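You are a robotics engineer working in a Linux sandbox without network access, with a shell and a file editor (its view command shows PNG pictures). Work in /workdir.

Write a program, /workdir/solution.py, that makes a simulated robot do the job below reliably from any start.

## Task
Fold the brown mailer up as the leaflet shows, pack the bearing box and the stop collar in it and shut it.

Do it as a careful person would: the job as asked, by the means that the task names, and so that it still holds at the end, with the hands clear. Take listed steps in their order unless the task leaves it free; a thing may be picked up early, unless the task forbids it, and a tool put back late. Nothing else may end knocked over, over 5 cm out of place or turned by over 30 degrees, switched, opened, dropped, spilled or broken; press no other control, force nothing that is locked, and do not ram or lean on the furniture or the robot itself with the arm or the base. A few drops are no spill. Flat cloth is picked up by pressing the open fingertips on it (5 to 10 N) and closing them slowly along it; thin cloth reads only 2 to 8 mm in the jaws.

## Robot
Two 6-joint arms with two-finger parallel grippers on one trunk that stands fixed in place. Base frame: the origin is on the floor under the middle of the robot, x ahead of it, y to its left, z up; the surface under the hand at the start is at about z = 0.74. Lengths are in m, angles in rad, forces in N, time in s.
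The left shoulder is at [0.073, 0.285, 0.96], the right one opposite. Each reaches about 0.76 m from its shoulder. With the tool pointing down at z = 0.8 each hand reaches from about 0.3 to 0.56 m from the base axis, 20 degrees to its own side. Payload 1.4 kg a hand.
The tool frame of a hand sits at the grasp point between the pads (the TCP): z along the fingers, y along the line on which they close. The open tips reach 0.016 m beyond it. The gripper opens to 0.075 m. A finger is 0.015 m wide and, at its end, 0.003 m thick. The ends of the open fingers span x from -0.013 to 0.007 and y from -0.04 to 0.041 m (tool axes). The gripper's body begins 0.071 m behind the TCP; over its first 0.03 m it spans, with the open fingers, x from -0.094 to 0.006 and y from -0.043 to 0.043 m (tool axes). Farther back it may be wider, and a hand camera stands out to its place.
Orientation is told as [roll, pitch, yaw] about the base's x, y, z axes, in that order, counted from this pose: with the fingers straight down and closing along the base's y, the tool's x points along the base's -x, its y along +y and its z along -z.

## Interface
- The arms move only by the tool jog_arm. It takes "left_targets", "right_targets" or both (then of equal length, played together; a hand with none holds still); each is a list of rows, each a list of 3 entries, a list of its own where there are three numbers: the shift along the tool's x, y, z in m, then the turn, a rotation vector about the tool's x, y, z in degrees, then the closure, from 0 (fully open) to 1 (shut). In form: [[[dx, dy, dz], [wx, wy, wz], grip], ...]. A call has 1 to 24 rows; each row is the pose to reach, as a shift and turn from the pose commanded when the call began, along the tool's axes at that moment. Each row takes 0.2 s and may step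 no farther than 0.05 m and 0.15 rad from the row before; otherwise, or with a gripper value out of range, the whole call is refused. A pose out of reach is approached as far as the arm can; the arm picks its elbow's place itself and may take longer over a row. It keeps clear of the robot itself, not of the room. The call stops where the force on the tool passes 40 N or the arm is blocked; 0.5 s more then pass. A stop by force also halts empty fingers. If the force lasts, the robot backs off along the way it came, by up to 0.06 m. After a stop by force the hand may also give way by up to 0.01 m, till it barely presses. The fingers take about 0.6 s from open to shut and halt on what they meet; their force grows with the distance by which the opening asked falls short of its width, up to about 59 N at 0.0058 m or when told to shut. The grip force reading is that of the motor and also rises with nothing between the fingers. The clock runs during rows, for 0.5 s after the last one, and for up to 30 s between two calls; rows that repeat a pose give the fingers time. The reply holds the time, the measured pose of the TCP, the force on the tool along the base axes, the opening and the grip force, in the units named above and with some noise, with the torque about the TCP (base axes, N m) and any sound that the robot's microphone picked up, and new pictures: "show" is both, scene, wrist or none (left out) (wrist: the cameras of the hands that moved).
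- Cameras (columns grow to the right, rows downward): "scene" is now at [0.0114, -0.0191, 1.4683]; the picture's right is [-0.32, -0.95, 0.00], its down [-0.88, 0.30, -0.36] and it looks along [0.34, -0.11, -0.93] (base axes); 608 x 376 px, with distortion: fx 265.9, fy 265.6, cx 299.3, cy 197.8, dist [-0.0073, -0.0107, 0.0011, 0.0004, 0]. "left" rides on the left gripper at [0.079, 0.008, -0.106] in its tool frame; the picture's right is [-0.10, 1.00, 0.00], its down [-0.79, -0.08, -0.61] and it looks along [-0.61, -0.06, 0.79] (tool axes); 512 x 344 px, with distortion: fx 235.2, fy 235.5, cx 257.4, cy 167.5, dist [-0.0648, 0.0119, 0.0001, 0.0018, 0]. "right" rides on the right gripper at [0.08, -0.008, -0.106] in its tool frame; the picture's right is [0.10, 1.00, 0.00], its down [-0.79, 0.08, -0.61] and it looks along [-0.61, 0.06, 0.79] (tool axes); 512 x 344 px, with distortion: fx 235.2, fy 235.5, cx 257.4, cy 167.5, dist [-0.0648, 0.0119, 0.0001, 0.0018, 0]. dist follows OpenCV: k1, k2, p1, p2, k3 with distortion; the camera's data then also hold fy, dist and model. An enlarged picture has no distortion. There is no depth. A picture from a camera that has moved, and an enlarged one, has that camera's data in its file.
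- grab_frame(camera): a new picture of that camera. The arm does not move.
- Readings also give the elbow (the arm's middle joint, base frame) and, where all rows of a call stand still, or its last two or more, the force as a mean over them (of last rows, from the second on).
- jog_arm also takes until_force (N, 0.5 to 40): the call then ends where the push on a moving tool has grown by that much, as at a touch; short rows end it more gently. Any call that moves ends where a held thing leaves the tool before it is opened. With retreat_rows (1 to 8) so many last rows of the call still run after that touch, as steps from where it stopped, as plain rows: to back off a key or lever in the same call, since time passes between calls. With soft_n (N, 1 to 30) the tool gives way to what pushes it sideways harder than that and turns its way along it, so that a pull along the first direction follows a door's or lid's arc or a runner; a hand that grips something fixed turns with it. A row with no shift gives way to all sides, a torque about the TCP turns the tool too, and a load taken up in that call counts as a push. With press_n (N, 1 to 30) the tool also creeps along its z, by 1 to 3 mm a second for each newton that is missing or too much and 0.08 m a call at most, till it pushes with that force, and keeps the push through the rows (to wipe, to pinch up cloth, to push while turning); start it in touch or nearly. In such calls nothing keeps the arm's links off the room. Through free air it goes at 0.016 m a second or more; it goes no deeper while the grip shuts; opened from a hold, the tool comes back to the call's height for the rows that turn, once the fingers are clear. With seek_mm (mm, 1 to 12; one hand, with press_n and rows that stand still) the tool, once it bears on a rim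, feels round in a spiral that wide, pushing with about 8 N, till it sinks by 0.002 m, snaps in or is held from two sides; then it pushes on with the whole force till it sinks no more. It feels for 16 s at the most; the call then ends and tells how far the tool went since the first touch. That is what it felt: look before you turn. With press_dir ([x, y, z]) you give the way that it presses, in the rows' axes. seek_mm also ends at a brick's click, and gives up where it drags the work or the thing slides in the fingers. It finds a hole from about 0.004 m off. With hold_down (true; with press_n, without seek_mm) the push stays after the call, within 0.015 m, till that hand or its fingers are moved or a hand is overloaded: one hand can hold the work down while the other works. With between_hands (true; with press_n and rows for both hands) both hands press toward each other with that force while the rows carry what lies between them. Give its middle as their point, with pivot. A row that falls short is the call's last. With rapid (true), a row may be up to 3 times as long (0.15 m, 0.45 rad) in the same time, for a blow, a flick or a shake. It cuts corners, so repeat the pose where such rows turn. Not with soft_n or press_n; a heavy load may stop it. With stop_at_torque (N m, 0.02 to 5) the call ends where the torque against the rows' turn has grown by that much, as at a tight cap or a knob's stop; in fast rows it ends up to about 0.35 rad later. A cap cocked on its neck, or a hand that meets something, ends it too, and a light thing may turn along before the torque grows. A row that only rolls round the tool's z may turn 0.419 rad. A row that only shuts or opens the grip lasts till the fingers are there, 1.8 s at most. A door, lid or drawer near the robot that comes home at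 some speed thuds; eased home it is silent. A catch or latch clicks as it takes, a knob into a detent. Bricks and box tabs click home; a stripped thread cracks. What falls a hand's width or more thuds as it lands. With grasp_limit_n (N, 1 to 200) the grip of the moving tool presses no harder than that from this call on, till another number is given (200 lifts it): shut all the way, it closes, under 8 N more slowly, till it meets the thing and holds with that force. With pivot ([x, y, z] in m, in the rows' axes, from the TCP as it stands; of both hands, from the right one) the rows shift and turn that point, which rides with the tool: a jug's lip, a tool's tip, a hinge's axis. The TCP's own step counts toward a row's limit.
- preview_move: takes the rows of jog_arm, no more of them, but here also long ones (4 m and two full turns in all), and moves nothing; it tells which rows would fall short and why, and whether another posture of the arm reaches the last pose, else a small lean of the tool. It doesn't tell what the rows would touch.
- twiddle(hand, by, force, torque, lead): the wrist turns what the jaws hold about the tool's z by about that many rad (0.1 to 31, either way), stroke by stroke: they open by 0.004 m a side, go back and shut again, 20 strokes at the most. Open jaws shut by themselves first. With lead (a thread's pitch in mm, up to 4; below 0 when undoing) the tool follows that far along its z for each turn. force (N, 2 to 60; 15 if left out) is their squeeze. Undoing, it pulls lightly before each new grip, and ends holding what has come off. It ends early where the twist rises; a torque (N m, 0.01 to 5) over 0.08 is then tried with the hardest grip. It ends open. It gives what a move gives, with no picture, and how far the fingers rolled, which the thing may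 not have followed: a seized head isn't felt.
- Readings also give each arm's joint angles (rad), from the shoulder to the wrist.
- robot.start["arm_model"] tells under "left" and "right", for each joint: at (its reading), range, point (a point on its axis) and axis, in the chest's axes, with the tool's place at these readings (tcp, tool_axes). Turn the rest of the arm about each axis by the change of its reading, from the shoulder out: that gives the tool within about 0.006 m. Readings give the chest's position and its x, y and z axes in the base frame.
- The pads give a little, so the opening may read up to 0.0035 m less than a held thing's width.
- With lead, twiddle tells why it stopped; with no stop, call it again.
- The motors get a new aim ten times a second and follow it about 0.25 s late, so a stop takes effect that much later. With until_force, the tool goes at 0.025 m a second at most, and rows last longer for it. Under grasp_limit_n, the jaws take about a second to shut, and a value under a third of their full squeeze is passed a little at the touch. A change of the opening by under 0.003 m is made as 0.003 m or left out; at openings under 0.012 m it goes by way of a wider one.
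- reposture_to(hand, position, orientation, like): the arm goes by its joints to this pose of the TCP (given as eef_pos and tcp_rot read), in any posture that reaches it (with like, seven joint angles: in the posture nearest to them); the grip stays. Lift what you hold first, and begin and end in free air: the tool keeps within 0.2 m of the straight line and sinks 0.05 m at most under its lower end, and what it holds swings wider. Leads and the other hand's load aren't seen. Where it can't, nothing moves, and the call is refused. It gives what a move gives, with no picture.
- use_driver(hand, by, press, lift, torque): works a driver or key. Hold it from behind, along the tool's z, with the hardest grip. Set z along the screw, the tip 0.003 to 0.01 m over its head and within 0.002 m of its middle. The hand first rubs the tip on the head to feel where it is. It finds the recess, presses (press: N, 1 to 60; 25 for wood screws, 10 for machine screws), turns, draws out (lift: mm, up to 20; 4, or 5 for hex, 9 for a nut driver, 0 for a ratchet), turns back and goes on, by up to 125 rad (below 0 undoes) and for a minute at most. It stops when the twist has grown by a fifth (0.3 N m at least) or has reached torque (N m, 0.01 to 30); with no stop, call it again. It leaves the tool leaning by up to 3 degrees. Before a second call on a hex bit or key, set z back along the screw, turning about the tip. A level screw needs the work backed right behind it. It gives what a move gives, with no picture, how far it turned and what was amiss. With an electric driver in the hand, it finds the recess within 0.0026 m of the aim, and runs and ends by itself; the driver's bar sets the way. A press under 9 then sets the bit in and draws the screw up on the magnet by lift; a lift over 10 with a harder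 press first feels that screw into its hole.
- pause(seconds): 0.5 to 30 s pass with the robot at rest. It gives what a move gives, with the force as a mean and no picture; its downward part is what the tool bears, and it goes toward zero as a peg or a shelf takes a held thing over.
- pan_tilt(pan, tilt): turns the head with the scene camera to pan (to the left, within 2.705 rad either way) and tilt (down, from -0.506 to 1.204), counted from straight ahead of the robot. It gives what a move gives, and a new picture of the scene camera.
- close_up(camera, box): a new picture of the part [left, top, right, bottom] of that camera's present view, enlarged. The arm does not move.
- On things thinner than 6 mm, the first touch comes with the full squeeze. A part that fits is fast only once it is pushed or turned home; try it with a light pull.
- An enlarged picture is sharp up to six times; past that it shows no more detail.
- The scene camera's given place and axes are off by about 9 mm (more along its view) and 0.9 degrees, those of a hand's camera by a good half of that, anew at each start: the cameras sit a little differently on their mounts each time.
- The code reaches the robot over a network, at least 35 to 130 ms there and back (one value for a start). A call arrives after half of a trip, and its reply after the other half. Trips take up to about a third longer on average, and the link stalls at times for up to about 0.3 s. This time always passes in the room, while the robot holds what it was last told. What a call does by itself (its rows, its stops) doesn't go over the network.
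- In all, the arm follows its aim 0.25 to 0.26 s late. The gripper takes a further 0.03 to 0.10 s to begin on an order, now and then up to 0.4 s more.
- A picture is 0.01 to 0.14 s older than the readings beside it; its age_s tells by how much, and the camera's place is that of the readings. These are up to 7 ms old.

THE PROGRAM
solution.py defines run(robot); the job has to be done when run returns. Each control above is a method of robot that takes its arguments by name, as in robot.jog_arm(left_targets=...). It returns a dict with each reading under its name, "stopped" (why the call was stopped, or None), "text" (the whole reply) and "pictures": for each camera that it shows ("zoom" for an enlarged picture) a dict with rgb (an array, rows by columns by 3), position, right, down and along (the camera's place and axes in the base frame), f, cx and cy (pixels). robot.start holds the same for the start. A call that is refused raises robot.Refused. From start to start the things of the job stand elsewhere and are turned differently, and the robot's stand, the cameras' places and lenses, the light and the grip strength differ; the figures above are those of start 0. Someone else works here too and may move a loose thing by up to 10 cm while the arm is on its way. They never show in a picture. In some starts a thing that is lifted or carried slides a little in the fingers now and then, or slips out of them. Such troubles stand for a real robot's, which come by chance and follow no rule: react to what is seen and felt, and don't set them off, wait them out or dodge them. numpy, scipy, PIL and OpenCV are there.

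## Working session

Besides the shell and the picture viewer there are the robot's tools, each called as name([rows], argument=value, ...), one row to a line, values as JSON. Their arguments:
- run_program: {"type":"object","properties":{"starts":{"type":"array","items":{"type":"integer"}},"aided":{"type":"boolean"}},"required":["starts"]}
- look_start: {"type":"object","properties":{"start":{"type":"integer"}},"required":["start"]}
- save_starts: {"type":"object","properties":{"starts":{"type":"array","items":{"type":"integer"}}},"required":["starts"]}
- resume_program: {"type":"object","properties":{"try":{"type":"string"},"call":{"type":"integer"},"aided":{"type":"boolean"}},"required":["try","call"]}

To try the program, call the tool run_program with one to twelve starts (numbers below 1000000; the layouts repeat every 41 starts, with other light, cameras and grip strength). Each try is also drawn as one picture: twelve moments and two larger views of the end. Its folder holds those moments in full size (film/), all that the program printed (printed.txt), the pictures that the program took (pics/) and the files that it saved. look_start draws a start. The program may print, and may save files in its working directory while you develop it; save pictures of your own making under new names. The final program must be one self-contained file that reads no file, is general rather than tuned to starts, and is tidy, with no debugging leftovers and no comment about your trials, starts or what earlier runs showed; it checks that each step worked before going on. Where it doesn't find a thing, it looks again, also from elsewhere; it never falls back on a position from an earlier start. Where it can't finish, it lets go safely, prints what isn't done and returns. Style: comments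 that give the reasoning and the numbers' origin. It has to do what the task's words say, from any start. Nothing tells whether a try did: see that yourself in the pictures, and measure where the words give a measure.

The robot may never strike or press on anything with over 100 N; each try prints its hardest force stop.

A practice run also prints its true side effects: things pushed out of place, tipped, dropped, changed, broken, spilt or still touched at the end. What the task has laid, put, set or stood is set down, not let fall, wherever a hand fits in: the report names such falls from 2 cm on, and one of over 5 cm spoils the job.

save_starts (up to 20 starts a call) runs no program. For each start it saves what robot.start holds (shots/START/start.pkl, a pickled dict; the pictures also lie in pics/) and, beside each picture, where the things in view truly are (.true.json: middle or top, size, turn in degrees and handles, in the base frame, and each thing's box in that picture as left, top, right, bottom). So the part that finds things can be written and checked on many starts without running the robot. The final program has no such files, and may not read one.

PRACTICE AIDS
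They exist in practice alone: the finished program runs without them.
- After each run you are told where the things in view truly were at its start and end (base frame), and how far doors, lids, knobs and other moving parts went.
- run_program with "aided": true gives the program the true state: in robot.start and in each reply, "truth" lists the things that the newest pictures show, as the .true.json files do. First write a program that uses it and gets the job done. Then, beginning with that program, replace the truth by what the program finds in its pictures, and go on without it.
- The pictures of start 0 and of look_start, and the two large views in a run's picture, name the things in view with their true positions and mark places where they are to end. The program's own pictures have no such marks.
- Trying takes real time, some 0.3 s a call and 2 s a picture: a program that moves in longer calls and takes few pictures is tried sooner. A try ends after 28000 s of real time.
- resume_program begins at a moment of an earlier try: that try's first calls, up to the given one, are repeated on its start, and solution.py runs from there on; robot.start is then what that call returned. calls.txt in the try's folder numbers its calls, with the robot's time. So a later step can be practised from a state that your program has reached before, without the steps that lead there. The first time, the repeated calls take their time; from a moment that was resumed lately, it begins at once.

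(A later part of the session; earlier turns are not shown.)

View /tmp/end_103.png

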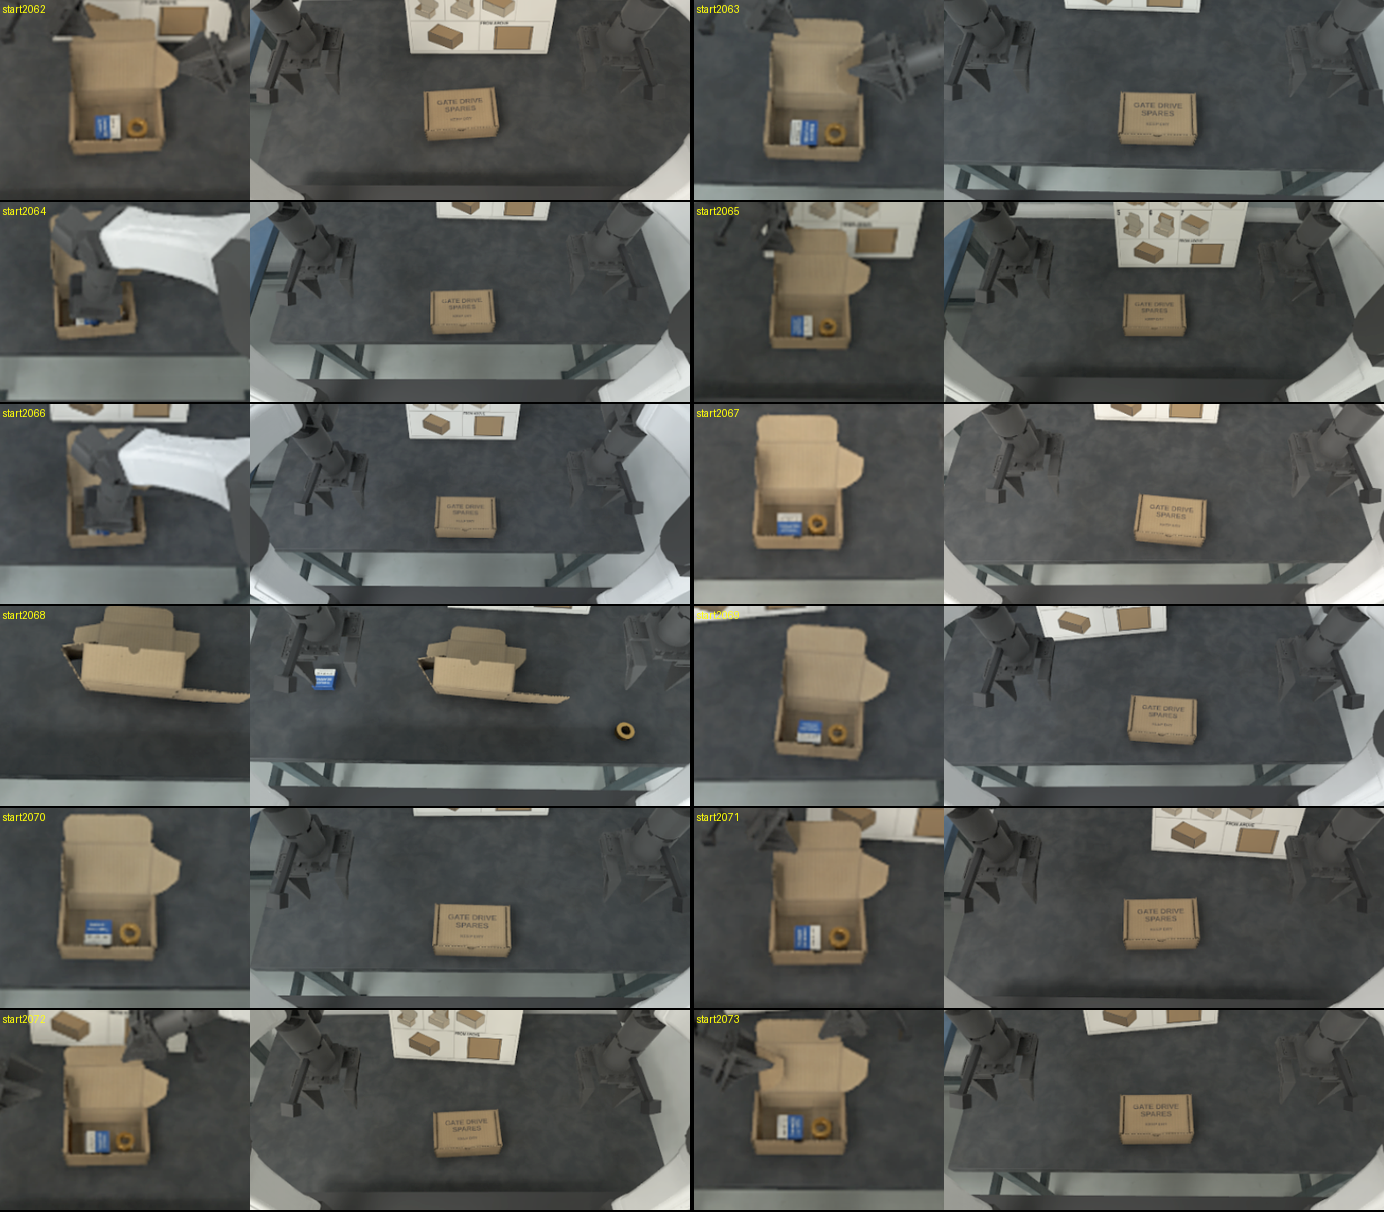

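View /workdir/runs/103_start2068/film.png

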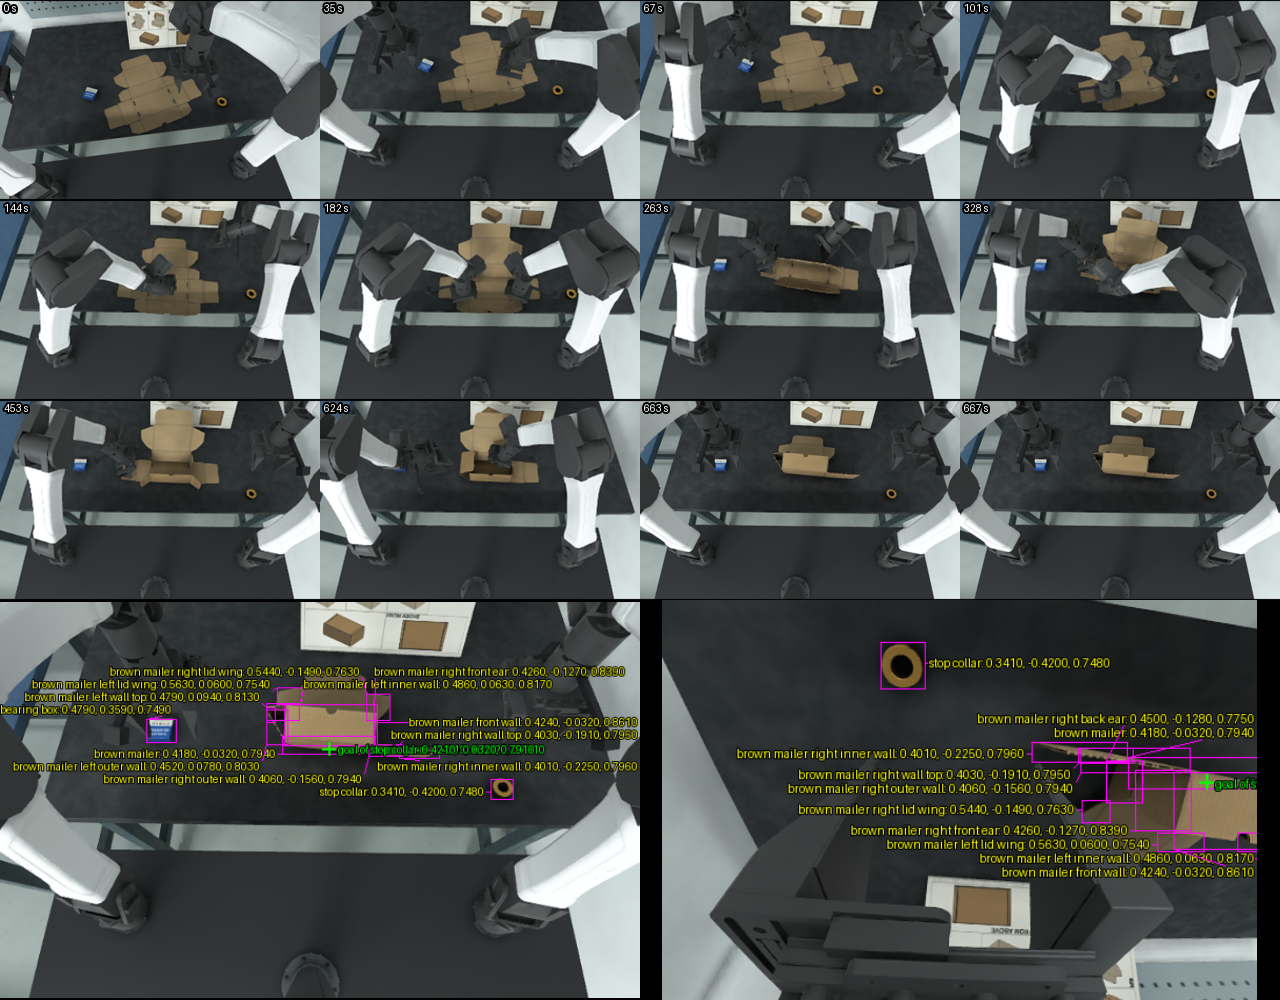

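```bash
cd /workdir; wc -l runs/103_start2068/calls.txt; tail -75 runs/103_start2068/calls.txt | cut -c1-220; ls runs/103_start2068/pics | tail -20; ls runs/103_start2068/film
```

```text
358 runs/103_start2068/calls.txt
284 534.0 s close_up
285 536.3 s jog_arm
286 537.6 s jog_arm
287 540.4 s jog_arm
288 541.6 s jog_arm
289 543.2 s jog_arm
290 548.1 s jog_arm
291 549.1 s jog_arm
292 550.7 s jog_arm
293 552.5 s jog_arm
294 554.5 s jog_arm
295 557.8 s jog_arm
296 559.2 s jog_arm
297 561.4 s jog_arm
298 562.8 s jog_arm
299 564.1 s jog_arm
300 565.7 s jog_arm
301 567.1 s jog_arm
302 568.5 s jog_arm
303 570.6 s jog_arm
304 572.1 s jog_arm
305 573.7 s jog_arm
306 575.3 s jog_arm
307 576.5 s jog_arm
308 577.5 s jog_arm
309 578.5 s jog_arm
310 579.4 s jog_arm
311 580.4 s jog_arm
312 582.1 s jog_arm
313 583.3 s jog_arm
314 584.9 s jog_arm
315 586.0 s jog_arm
316 587.0 s jog_arm
317 588.8 s jog_arm
318 591.1 s jog_arm
319 592.5 s jog_arm
320 593.6 s jog_arm
321 596.0 s jog_arm
322 599.0 s jog_arm
323 601.0 s jog_arm
324 603.2 s jog_arm
325 605.0 s jog_arm
326 609.9 s jog_arm
327 611.3 s jog_arm
328 612.9 s jog_arm
329 615.3 s jog_arm
330 618.4 s jog_arm
331 618.4 s close_up
332 621.0 s jog_arm
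333 624.4 s jog_arm
334 625.8 s jog_arm
335 627.9 s jog_arm
336 629.3 s jog_arm
337 630.7 s jog_arm
338 631.9 s jog_arm
339 633.1 s jog_arm
340 636.4 s jog_arm
341 639.0 s jog_arm
342 641.2 s jog_arm
343 642.4 s jog_arm
344 646.1 s jog_arm
345 648.5 s jog_arm
346 650.5 s jog_arm
347 652.9 s jog_arm
348 655.3 s jog_arm
349 657.0 s jog_arm
350 657.8 s reposture_to
351 660.8 s jog_arm
352 661.6 s reposture_to
353 661.6 s close_up
354 663.4 s pan_tilt
355 663.5 s close_up
356 665.2 s pan_tilt
357 665.4 s close_up
358 667.1 s pan_tilt
294_zoom.json
294_zoom.png
312_zoom.json
312_zoom.png
327_zoom.json
327_zoom.png
376_zoom.json
376_zoom.png
400_zoom.json
400_zoom.png
401_scene.json
401_scene.png
402_zoom.json
402_zoom.png
403_scene.json
403_scene.png
404_zoom.json
404_zoom.png
405_scene.json
405_scene.png
00_0s.png
01_35s.png
02_67s.png
03_101s.png
04_144s.png
05_182s.png
06_263s.png
07_328s.png
08_453s.png
09_624s.png
10_663s.png
11_667s.png
```

```bash
cd /workdir; grep -n "^def \|^    def \|^class " src/h_fold.py src/g_job.py src/l_run.py; cat src/l_run.py
```

```text
src/h_fold.py:6:class Folder(Job):
src/h_fold.py:16:    def on(self, name, x, y, z=0, **angles):
src/h_fold.py:21:    def bend(self, hand, path, start, end, force, most, stride=14):
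src/h_fold.py:40:    def ease(self, hand, path, start, end):
src/h_fold.py:44:    def crease(self, hand, s):
src/h_fold.py:65:    def behind_lid(self, hand, lid=4):
src/h_fold.py:80:    def lift_back(self, hand):
src/h_fold.py:97:    def astride_front(self, hand, x):
src/h_fold.py:107:    def lift_front(self, hand):
src/h_fold.py:122:    def fold_back(self, hand):
src/h_fold.py:155:    def fold_front(self, hand):
src/h_fold.py:174:    def ear(self, hand, wall):
src/h_fold.py:199:    def stand_wall(self, hand, wall):
src/h_fold.py:224:    def stand_walls(self, hand):
src/h_fold.py:229:    def astride(self, hand, point, tilt, lean, width, force=(0, 0, 0)):
src/h_fold.py:233:    def raising(self, hand):
src/h_fold.py:244:    def rolling(self, hand):
src/h_fold.py:257:    def catch_side(self, hand):
src/h_fold.py:271:    def raise_side(self, hand):
src/h_fold.py:283:    def press_ridge(self, hand):
src/h_fold.py:296:    def seat(self, hand):
src/h_fold.py:329:    def press_home(self, hand):
src/h_fold.py:347:    def ear_in(self, hand, wall):
src/h_fold.py:353:    def side_wall(self, hand):
src/g_job.py:12:class Job:
src/g_job.py:15:    def __init__(self, robot):
src/g_job.py:21:    def resting(self, hand):
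src/g_job.py:25:    def rest(self, *hands):
src/g_job.py:33:    def retreat(self):
src/g_job.py:47:    def attempt(self, action, *arguments):
src/g_job.py:59:    def stand_aside(self):
src/g_job.py:66:    def survey(self):
src/g_job.py:86:    def calibrate(self):
src/g_job.py:115:    def explain(self, picture, names):
src/g_job.py:155:    def locate(self, *names):
src/g_job.py:172:    def measure(self, hand, *names):
src/g_job.py:181:    def see(self, item, picture, around=None, floor=0):
src/g_job.py:197:    def find(self, item):
src/g_job.py:211:    def way(self, hand, point, lean, width=0, finger=0, force=(0, 0, 0)):
src/g_job.py:217:    def tip(self, hand):
src/g_job.py:221:    def touch(self, hand, way, height=70):
src/g_job.py:226:    def hold(self, hand, spot, lean=(25, 0, 90), width=OPENING, force=20, height=70):
src/g_job.py:233:    def let_go(self, hand, shift=(0, 0, 60)):
src/g_job.py:239:    def peel(self, hand, edge, heading, to, lean=0, opening=OPENING):
src/g_job.py:278:    def snap(self, tag, half=170, centre=(0, 0, 40)):  #DEV
src/g_job.py:282:    def true(self):
src/g_job.py:287:    def cop(self,tag,hand):
src/g_job.py:291:    def st(self,tag,*hands):
src/g_job.py:295:    def save(self,tag=''):
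src/g_job.py:300:    def restore(cls,robot,run,n):
src/l_run.py:6:def steps_for(worker):
src/l_run.py:15:def aims(name, hand, wall=None):
src/l_run.py:19:    def over(least):
src/l_run.py:33:class Foreman(Packer):
src/l_run.py:38:    def plan(self, worker):
src/l_run.py:63:    def clear_ground(self, ground):
src/l_run.py:80:    def make_room(self, scripts, wanted=ROOMY - 6):
src/l_run.py:105:    def fold(self, scripts):
src/l_run.py:133:    def pack(self, item, scripts):
src/l_run.py:151:    def prepare(self):
src/l_run.py:163:    def work(self):
src/l_run.py:176:def run(robot):
from k_goods import *  #DEV


# ---------------------------------------------------------------- the whole job

def steps_for(worker):
    """The leaflet's steps in order; the goods go in before the first wing is folded."""
    other = OTHER[worker]
    return [('lift_back', worker), ('lift_front', worker), ('fold_back', worker), ('fold_front', worker),
            ('ear_in', worker, 'back'), ('ear_in', other, 'back'), ('ear_in', worker, 'front'), ('ear_in', other, 'front'),
            ('stand_walls', other), ('side_wall', other), ('press_home', other), ('side_wall', worker), ('press_home', worker),
            ('packing',), ('fold_wing', other), ('fold_wing', worker), ('shut', worker)]


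def aims(name, hand, wall=None):
    """The folds that are measured after a step, with the range in which each has to stand.

    The limits lie between what a good fold reads and where one ends that the finger has lost."""
    def over(least):
        return least, 180
    return {'lift_back': {'back': over(33)},
            'lift_front': {'front': over(22), 'back': over(28)},
            'fold_back': {'back': over(84), 'lid': (-45, -8), 'front': over(15)},
            'fold_front': {'front': over(76), 'back': over(80), 'lid': (-45, 0)},
            'ear_in': {f'{hand} {wall} ear': over(50), 'front': over(55), 'back': over(55)},
            'stand_walls': {'back': over(85)},
            'side_wall': {f'{hand} outer': over(78), 'lid': (-45, 20)},
            'press_home': {f'{hand} outer': over(78)},
            'fold_wing': {f'{hand} wing': over(80), 'lid': (-45, 20), 'tuck': over(-45)},
            'shut': {'lid': over(85), 'tuck': over(70), 'left wing': over(70), 'right wing': over(70)}}[name]


class Foreman(Packer):
    """Plans where each step is done, has it done, and checks it before the next."""

    scripts = ()

    def plan(self, worker):
        """Goes through the job in thought: (rating, scripts, outlines of the ground that it takes up)."""
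        scripts, states = [], [{}]
        for step in steps_for(worker):
            scripts.append(Script(self, step, states[-1]))
            states.append(scripts[-1].angles)
        place, done, rating, ground = self.place, 0, 0, []
        fingers = block((-25, 25), (-25, 25), (0,))[[0, 1, 3, 2]]
        while done < len(scripts):
            goal, room, count = self.choose_place(scripts[done:], place)
            strokes = self.plan_strokes(place, states[done], goal) if 'right outer' not in states[done] else []
            if 'right outer' not in states[done]:
                rating -= max(remoteness(strokes[-1][0][-1] if strokes else place, goal) - 10, 0)
            log('plan', worker, scripts[done].step, goal, round(room), count, len(strokes))
            for path, grips in strokes:
                for frame, spot in zip(on_table(path), path):
                    ground += low_card(spot, states[done])
                    ground += [apply(frame, fingers + (*grip[:2], 0)) for grip in grips.values()]
            for script in scripts[done:done + count]:
                if script.step[0] not in ('packing', 'fold_wing', 'shut'):
                    ground += script.low_parts(goal)
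            rating += min(room, 15) - 20 - 3 * max(-room, 0)
            place, done = goal, done + count
        return rating, scripts, ground

    def clear_ground(self, ground):
        """Parks the goods where neither blank nor hands will touch them."""
        grid = self.rig.bench.grid
        distance = grid.distance(grid.fill(ground))
        for item in self.items:
            for _ in range(6):
                if grid.lookup(distance, item.place) > 45 and self.packing_hand(item)[0] > 5:
                    break
                spot = self.free_spot(item, lambda points: grid.lookup(distance, points))
                log('park', item.name, item.place, spot, grid.lookup(distance, spot))
                if np.linalg.norm(spot - item.place[:2]) < 20:
                    break
                if not self.attempt(self.park, item, spot):
                    self.attempt(self.find, item)
            else:
                raise Failed(f'the {item.name} could not be moved out of the way')

    def make_room(self, scripts, wanted=ROOMY - 6):
        """Moves the mailer unless the next step has room where it is."""
        goal = None
        for _ in range(10):
            room = scripts[0].room(self.rig, self.place[None])[0]
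            if room > wanted and (goal is None or remoteness(self.place, goal) < 25):
                break
            if goal is None:
                goal, best, _ = self.choose_place(scripts, self.place)
            log('make room', round(room), goal, round(best))
            if room > best - 6 and remoteness(self.place, goal) < 25:
                break
            if any(self.angles.get(f'{hand} outer', 0) > 45 for hand in SIDE):
                self.attempt(self.drag, goal)
            elif stroke := self.plan_stroke(self.place, self.angles, goal, [item.place for item in self.items]):
                self.attempt(self.slide, *stroke)
            elif len(scripts) > 1:      # no slide leads there, so a place for the next step alone must do
                goal, scripts = None, scripts[:1]
            else:
                break
            self.locate()
        log('room', scripts[0].step, round(room))
        if room < -12:
            raise Failed('there is no room on the bench for the next fold')

    def fold(self, scripts):
        """Has the next step done, up to four times, until the folds stand as they should."""
        name, *arguments = scripts[0].step
        ranges = aims(name, *arguments)
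        for tries in range(4):
            self.tries = tries
            if tries:
                self.make_room(scripts[:1], 26)
            else:
                self.make_room(scripts)
            self.save(f'before {name}')  #DEV
            before = self.place
            self.attempt(getattr(self, name), *arguments)
            self.locate(*ranges)
            unseen = name == 'shut' and not self.attempt(self.look_at_lid, *arguments)
            # A front ear stands against card in the picture. One that jams shoves the mailer along instead.
            jammed = name == 'ear_in' and remoteness(self.place, before) > 16 and tries < 2
            loose = name == 'press_home' and not self.rig.clicks
            if not (unseen or jammed or loose) and all(low <= self.angles[fold] <= high for fold, (low, high) in ranges.items()):
                log('DONE', scripts[0].step, {k: round(self.angles[k]) for k in ranges}, self.true())
                return
            print(f'{name} has not worked:', ', '.join(f'{fold} at {self.angles[fold]:.0f} degrees' for fold in ranges))
            log('NOT DONE', scripts[0].step, {k: round(self.angles[k]) for k in ranges}, self.true())
            for hand in SIDE:       # a side wall that has not caught unrolls as it falls back
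                if (outer := self.angles.get(f'{hand} outer', 0)) < 75:
                    self.angles[f'{hand} top'], self.angles[f'{hand} inner'] = (47, 65) if outer > 30 else (0, 0)
        raise Failed(f'the step {name} did not succeed')

    def pack(self, item, scripts):
        """Gets the item into the tray; one that lies awkwardly is first moved, or the tray moved off it."""
        grid = self.rig.bench.grid
        for _ in range(8):
            ground = grid.distance(grid.fill(footprint(self.place, {})))
            if self.packing_hand(item)[0] > -5:
                self.make_room(scripts)
                self.attempt(self.stow, item)
            elif max(self.access(item).values()) > -8:
                self.attempt(self.park, item, self.free_spot(item, lambda points: grid.lookup(ground, points) - 30))
            else:
                self.attempt(self.drag, self.place + (*(50 * unit((self.place - item.place)[:2])), 0))
            self.locate()
            if self.packed(item):
                return
            self.attempt(self.find, item)
        raise Failed(f'the {item.name} could not be packed')

    def prepare(self):
        """Finds everything, chooses the hand that folds the long walls, and clears the ground for that plan."""
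        self.survey()
        for item in self.items:
            if not self.see(item, self.rig.overview):
                self.find(item)
        self.attempt(self.rest)
        self.map_reach()
        _, self.scripts, ground = max((self.plan(worker) for worker in ('right', 'left')), key=lambda plan: plan[0])
        self.clear_ground(ground)
        self.locate()

    def work(self):
        """Does the steps in their order; self.scripts holds those that are still to do."""
        while self.scripts:
            if self.scripts[0].step == ('packing',):
                self.make_room(self.scripts)
                self.save('before pack')  #DEV
                for item in self.items:
                    self.pack(item, self.scripts)
            else:
                self.fold(self.scripts)
            self.scripts = self.scripts[1:]


def run(robot):
    foreman = Foreman(robot)
    try:
        foreman.prepare()
        foreman.work()
        print('The mailer is folded, packed and shut.')
        log('FINISHED')
    except Exception as trouble:    # whatever went wrong, the hands are not left pressing on anything
        import traceback; log(traceback.format_exc()[-700:])  #DEV
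        foreman.retreat()
        steps = ', '.join(' '.join(script.step).replace('_', ' ') for script in foreman.scripts)
        print(f'Gave up: {trouble}. Not done: {steps or "all of the folding, packing and shutting"}.')
```

```bash
cd /workdir; sed -n 1,64p src/h_fold.py; echo ......; sed -n 172,375p src/h_fold.py
```

```text
from g_job import *  #DEV


# ---------------------------------------------------------------- folding the tray

class Folder(Job):
    """Pictures 2 to 5 of the leaflet: front and back wall, ears and side walls.

    One hand folds while the other holds the blank, which weighs only 0.5 N. Card springs back:
    a long crease comes to rest at 0.62 of the angle it was bent to, less 9 degrees, and an ear's
    at 0.55, less 3. So a fold that is to stand at 90 degrees is first bent to about 160.

    Coordinates are those of way() and follow from the die cut. The tables of leans keep hand,
    camera and wrist clear of the card, of the bench and of the other hand all along a fold."""

    def on(self, name, x, y, z=0, **angles):
        """A point of a panel's flat outline in the mailer frame, and the way that folds the panel."""
        T = panel_poses({**self.angles, **{n.replace('_', ' '): a for n, a in angles.items()}})[name]
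        return apply(T, (x, y, z)), T[:3, 2]

    def bend(self, hand, path, start, end, force, most, stride=14):
        """Pushes a flap from start to end degrees, and tells how far it got.

        path(fold) is the fingertip's waypoint at that angle, with a unit force the way that folds.
        The arm gives way by 6 mm to the newton, so the force is found on the way: what the tip lags
        is added, at a little under the arm's 0.17 N/mm. Over most newtons, the flap has jammed."""
        rig, angles = self.rig, np.arange(start - 20, end + 20.0)
        track, reached = np.array([path(a).point for a in angles]), start
        for _ in range(30):
            way = path(min(reached + stride, end + 4))
            rig.go({hand: way.but(force=force * way.force)}, step=14, settle=1)
            tip = rig.point(hand)
            reached = angles[np.linalg.norm(track - tip, axis=1).argmin()]
            self.st(f'bend {reached:.0f} f{force:.1f}', hand)
            force = max(force + 0.14 * (way.point - tip) @ way.force, 0)
            if reached >= end - 3 or force > most:
                break
        return reached

    def ease(self, hand, path, start, end):
        """Goes back along the path without force, so that the flap follows instead of snapping back."""
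        self.rig.go({hand: [path(a).but(force=0) for a in np.linspace(start, end, 7)[1:]]}, step=14)

    def crease(self, hand, s):
        """Presses the back (s = 1) or front wall (-1) on to 156 degrees, and gives the push's direction.

        From 135 degrees on, its ears bear on the flat side flaps and are bent outward, which takes
        some 22 N. The force may run 9 N ahead of what is felt at first, and then grows by 2 N a time.
        The wall yields to the first 7 N at about 141 degrees, which halves the error in its angle."""
        rig, force, first = self.rig, 7, None
        for _ in range(10):
            _, y, z = self.tip(hand)
            fold = angle(z, s * y - WALL_Y)
            push = turn(2, self.place[2]) @ unit(vec(0, -s * sin(fold), cos(fold)) - 0.5 * UP)
            rig.go({hand: rig.here(hand, force * push)}, step=6, settle=2)
            _, y, z = self.tip(hand)
            fold = angle(z, s * y - WALL_Y)
            first = first or fold
            self.st(f'crease {force:.0f} {fold:.1f} {fold + (141 - first) / 2:.1f}', hand)
            if fold + (141 - first) / 2 > 156:
                break
            force = min(max(force + 2, 9 - rig.load(hand) @ push) if fold < first + 9 else force + 2, 36)
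        return push

......
        self.angles.update({'front': 92, 'left front ear': -38, 'right front ear': -38})

    def ear(self, hand, wall):
        """Comes round behind an ear, which folding its wall has bent outward, and overbends it inward.

        A front ear is also pushed upward, or its lower edge would rub along the side flap."""
        s, knots = (-1 if wall == 'front' else 1), (0, 30, 60, 90, 120, 145, 165)
        leans = (((53, 48, 42, 40, 38, 35, 35), (-22, -26, -24, -12, -3, 4, 6), (-25, -35, -50, -65, -72, -75, -75)) if s < 0 else
                 ((58, 58, 57, 50, 40, 30, 22), (-12, -12, -13, -20, -30, -37, -39), (-12, -10, -15, -30, -45, -58, -68)))

        def path(fold, x=130, z=-4):
            y, lift = between(fold, knots, (70, 72, 80, 86, 80, 74, 70), (0.4, 0.7, 0.5, 0, 0, 0, 0))
            point, push = self.on(f'right {wall} ear', x, y * s, z, **{f'right_{wall}_ear': fold})
            return self.way(hand, point, between(fold, knots, *leans), 0, 0, unit(push + (s < 0) * lift * UP))
        # The finger's broad back passes 7 mm from the ear's end. The corner is repeated so that it is not cut.
        wide = 112 if s > 0 else -119 - 2 * self.tries
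        self.rig.go({hand: [self.way(hand, point, between(0, knots, *leans))
                            for point in ((205, 40 * s, 45), (180, wide, 22), (180, wide, 22), (110, wide, 17))]})
        self.rig.go({hand: [path(-62, 122).but(force=0), path(-15).but(force=path(-15).force)]}, step=15)
        self.st('behind', hand)
        reached = self.bend(hand, path, -15, 155 if s < 0 else 164, 1.5, 4, stride=24)
        left = min(reached - 20, 75)
        self.ease(hand, path, reached, left)
        self.rig.go({hand: [path(left, 135, -16).but(force=0), path(left, 135, -30).but(force=0).raised(70)]}, step=25)
        self.angles[f'{hand} {wall} ear'] = 85 if reached > 145 else 10
        self.st('free', hand)

    def stand_wall(self, hand, wall):
        """Takes a wall by one of its ears and tips it in until the ear stands on the base.

        Folding the ears leaves the walls leaning out by up to 8 degrees, and a crease's friction
        keeps them so. The ears' top edges are then too high for the side walls to roll over."""
        rig, s = self.rig, (-1 if wall == 'front' else 1)
        start, bent = 80, np.clip(self.angles[f'{hand} {wall} ear'], 70, 95)

        def astride(fold, down=0):
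            point, _ = self.on(f'right {wall} ear', 120, 99 * s, **{wall: fold, f'right_{wall}_ear': bent})
            lean = (28 if s > 0 else 6) + s * (fold - 90)
            return self.way(hand, point, attitude_of(turn(0, lean) @ attitude(0, 0, s * (90 - bent))), 34, 0, -down * UP)
        above = astride(start).but(astride(start).point - 55 * astride(start).pose[:3, 2])
        rig.go({hand: above})
        rig.go({hand: astride(start)}, step=15, settle=1)
        rig.gripping.add(hand)
        rig.go({hand: astride(start)}, settle=4, grasp_limit_n=15)
        self.st('ear held', hand)
        rig.go({hand: [astride(88, 2), astride(97, 4)]}, step=5, settle=2)
        self.st('stood', hand)
        rig.gripping.discard(hand)
        rig.go({hand: rig.here(hand)}, settle=3, grasp_limit_n=200)
        rig.go({hand: above}, step=25)
        self.angles[wall] = 90

    def stand_walls(self, hand):
        """Stands the back and the front wall upright."""
        for wall in ('back', 'front'):
            self.stand_wall(hand, wall)

    def astride(self, hand, point, tilt, lean, width, force=(0, 0, 0)):
        """The jaws across a side wall, tilted outward and leant toward the front; point is the inner tip."""
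        return self.way(hand, point, attitude_of(turn(1, tilt) @ turn(0, lean) @ attitude(0, 0, 0)), width, 1, force)

    def raising(self, hand):
        """Path of the inner finger under a side flap's end, while the flap rises and its end curls a little."""
        def path(fold):
            curl, tilt, depth, lean, width = between(fold, (0, 20, 45, 95), (10, 24, 24, 24), (52, 52, 50, 42), (8, 10, 13, 22),
                                                     (8, 12, 18, 20), (0, 0, 0, 56))
            edge, push = self.on('right inner', 223, -8, -CARD / 2 - 2,
                                 right_outer=fold, right_top=curl / 3, right_inner=2 * curl / 3)
            slope = max(fold + curl, 90 - tilt)
            return self.astride(hand, edge - depth * vec(cos(slope), 0, sin(slope)), tilt, lean, width, push)
        return path

    def rolling(self, hand):
        """Path that rolls the top and the inner wall over, curl degrees in all.

        The inner finger pulls the inner wall down, and the outer one stands behind the outer wall."""
        def path(curl):
            outer, inner, tilt, y, lean, back = between(
                curl, (25, 60, 90, 120, 150, 180), (96, 98, 92, 90, 90, 90), (16, 38, 52, 66, 78, 90), (42, 36, 25, 14, 5, 0),
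                (-8, -14, -20, -20, -20, -20), (20, 23, 26, 26, 26, 26), (108, 100, 96, 96, 95.5, 95))
            point, push = self.on('right inner', 201, y, -CARD / 2 - 1,
                                  right_outer=outer, right_top=curl - inner, right_inner=inner)
            return self.astride(hand, point, tilt, lean, min((back - point[0]) / cos(tilt), OPENING), push)
        return path

    def catch_side(self, hand):
        """Takes a side wall that has sprung open again between the jaws and stands it up."""
        rig, start = self.rig, self.angles[f'{hand} outer']

        def path(fold, out=0):
            point, push = self.on('right outer', SIDE_X + 42, -20, -3 - out, right_outer=fold)
            tilt = 112 - fold
            return self.astride(hand, point - 62 * vec(cos(tilt), 0, -sin(tilt)), tilt, 22, 62, push)
        outside = path(start, 8).but(force=0)
        rig.go({hand: outside.but(outside.point - 70 * outside.pose[:3, 2])})
        self.hold(OTHER[hand], (35, 6), (26, -6, 88), 0, 22, height=100)
        rig.go({hand: outside}, step=20)
        self.bend(hand, path, start, 92, 1, 5)

    def raise_side(self, hand):
        """Peels a side flap's end up, which leaves it 9 mm off the bench, slides under it and stands the flap up."""
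        rig, other = self.rig, OTHER[hand]
        self.peel(hand, (226, -28), 0, 32, 24, 68)
        outside = self.astride(hand, (238, -8, 1), 52, 8, 0)
        rig.go({hand: outside.raised(60)})
        self.hold(other, (35, 6), (26, -6, 88), 0, 22, height=100)
        rig.go({hand: [outside.raised(15), outside]}, step=20)
        rig.go({hand: self.astride(hand, (211, -8, 0), 52, 8, 0)}, step=9)
        self.st('under', hand)
        self.bend(hand, self.raising(hand), 0, 95, 1.2, 5)

    def press_ridge(self, hand):
        """Bends a side wall's top strip down with the inner finger's pad, while the outer finger keeps the wall up.

        The spring of that crease is what sinks the tabs. Rolling bends it too little where the strip
        meets a high ear, or a front or back wall that leans in; 25 N push either out of the way."""
        rig = self.rig
        rig.go({hand: [self.astride(hand, (x, -20, z), tilt, 22, width, (-1.5, 0, 0))
                       for x, z, tilt, width in ((60, 78, 32, 42), (77, 72, 40, 24), (77, 56, 40, 24))]}, step=8, settle=1)
        self.st('ridge', hand)
        for force in (12, 20, 27, 2):
            rig.go({hand: rig.here(hand, force * unit(0.6 * rig.way[hand].pose[:3, 2] - UP))}, step=8, settle=1)
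            self.st(f'ridge {force}', hand)

    def seat(self, hand):
        """Pinches the double wall to its 10 mm and brings the inner wall's tabs into their slots.

        The tabs then still bear on the slots' edge by a few tenths of a mm. They slip in as the
        lightly shut jaws are pushed down the wall, which shows as the hand sinking."""
        rig = self.rig

        def across(z, width=14):
            return self.way(hand, (90, -16, z), attitude_of(turn(0, 22) @ attitude(0, 0, 0)), width)
        rig.gripping.add(hand)
        for squeeze in (30, 45):
            rig.go({hand: across(10, 11)}, step=6, settle=5, grasp_limit_n=squeeze)
            self.st(f'shut {squeeze}', hand)
            if rig.width(hand) < 11.5:
                break
        rig.gripping.discard(hand)
        rig.go({hand: across(10)}, settle=3)
        rig.go({hand: across(26)}, settle=1, step=10)
        rig.gripping.add(hand)
        rig.go({hand: across(26)}, settle=5, grasp_limit_n=6)
        press, top = unit(0.6 * rig.way[hand].pose[:3, 2] - UP), rig.point(hand)[2]
        for force in (12, 19, 26, 33):
            with suppress(Slipped):     # the jaws are still round the wall, and close on it again
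                rig.go({hand: rig.here(hand, force * press, 0)}, step=6, settle=2)
            self.st(f'push {force} clicks {rig.clicks}', hand)
            if rig.point(hand)[2] < top - 8:
                break
        here = rig.here(hand)
        rig.go({hand: here}, step=6)
        rig.gripping.discard(hand)
        rig.go({hand: here.but(width=30)}, settle=2, grasp_limit_n=200)
        self.let_go(hand, (0, -30, 90))

    def press_home(self, hand):
        """Presses on top of a side wall until its two tabs click. For a second try the wall is seated anew."""
        rig = self.rig
        if self.angles[f'{hand} outer'] < 75:
            self.side_wall(hand)
        elif self.tries:
            way = self.astride(hand, (72, -16, 10), 0, 22, 32)
            rig.go({hand: way.but(way.point - 85 * way.pose[:3, 2])})
            rig.go({hand: way}, step=15, settle=1)
            self.seat(hand)
        self.touch(hand, self.way(hand, (89, -10, 67), (0, -8, 90)), 35)
        for force in (25, 34):
            rig.go({hand: rig.here(hand, -force * UP)}, step=8, settle=2)
            self.st(f'top clicks {rig.clicks}', hand)
            if rig.clicks >= 2:
                break
        self.let_go(hand)

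    def ear_in(self, hand, wall):
        """Folds one ear in, with the other hand pressing on the far side flap."""
        self.hold(OTHER[hand], (176, -10), (36, 0, 90), 72, 31, height=60)
        self.ear(hand, wall)
        self.let_go(OTHER[hand], (50, 0, 80))

    def side_wall(self, hand):
        """Raises one side wall and rolls it over the ears; one that has sprung open is taken as it stands."""
        self.rig.clicks = 0
        if self.angles.get(f'{hand} outer', 0) > 30:
            self.catch_side(hand)
            self.press_ridge(hand)
        else:
            self.raise_side(hand)
            self.bend(hand, self.rolling(hand), 25, 128, 1.5, 9)
        self.rig.go({hand: [self.astride(hand, (66, -18, 30), 5, 24, 31, (1.5, 0, -2)),
                            self.astride(hand, (68, -16, 9), 0, 22, 30, (1.5, 0, -2))]}, step=8, settle=1)
        self.st('low', hand)
        self.seat(hand)
        self.let_go(OTHER[hand], (20, -10, 100))
        self.angles.update({f'{hand} {name}': 90 for name in ('outer', 'top', 'inner', 'back ear', 'front ear')}, back=89, front=89)
```

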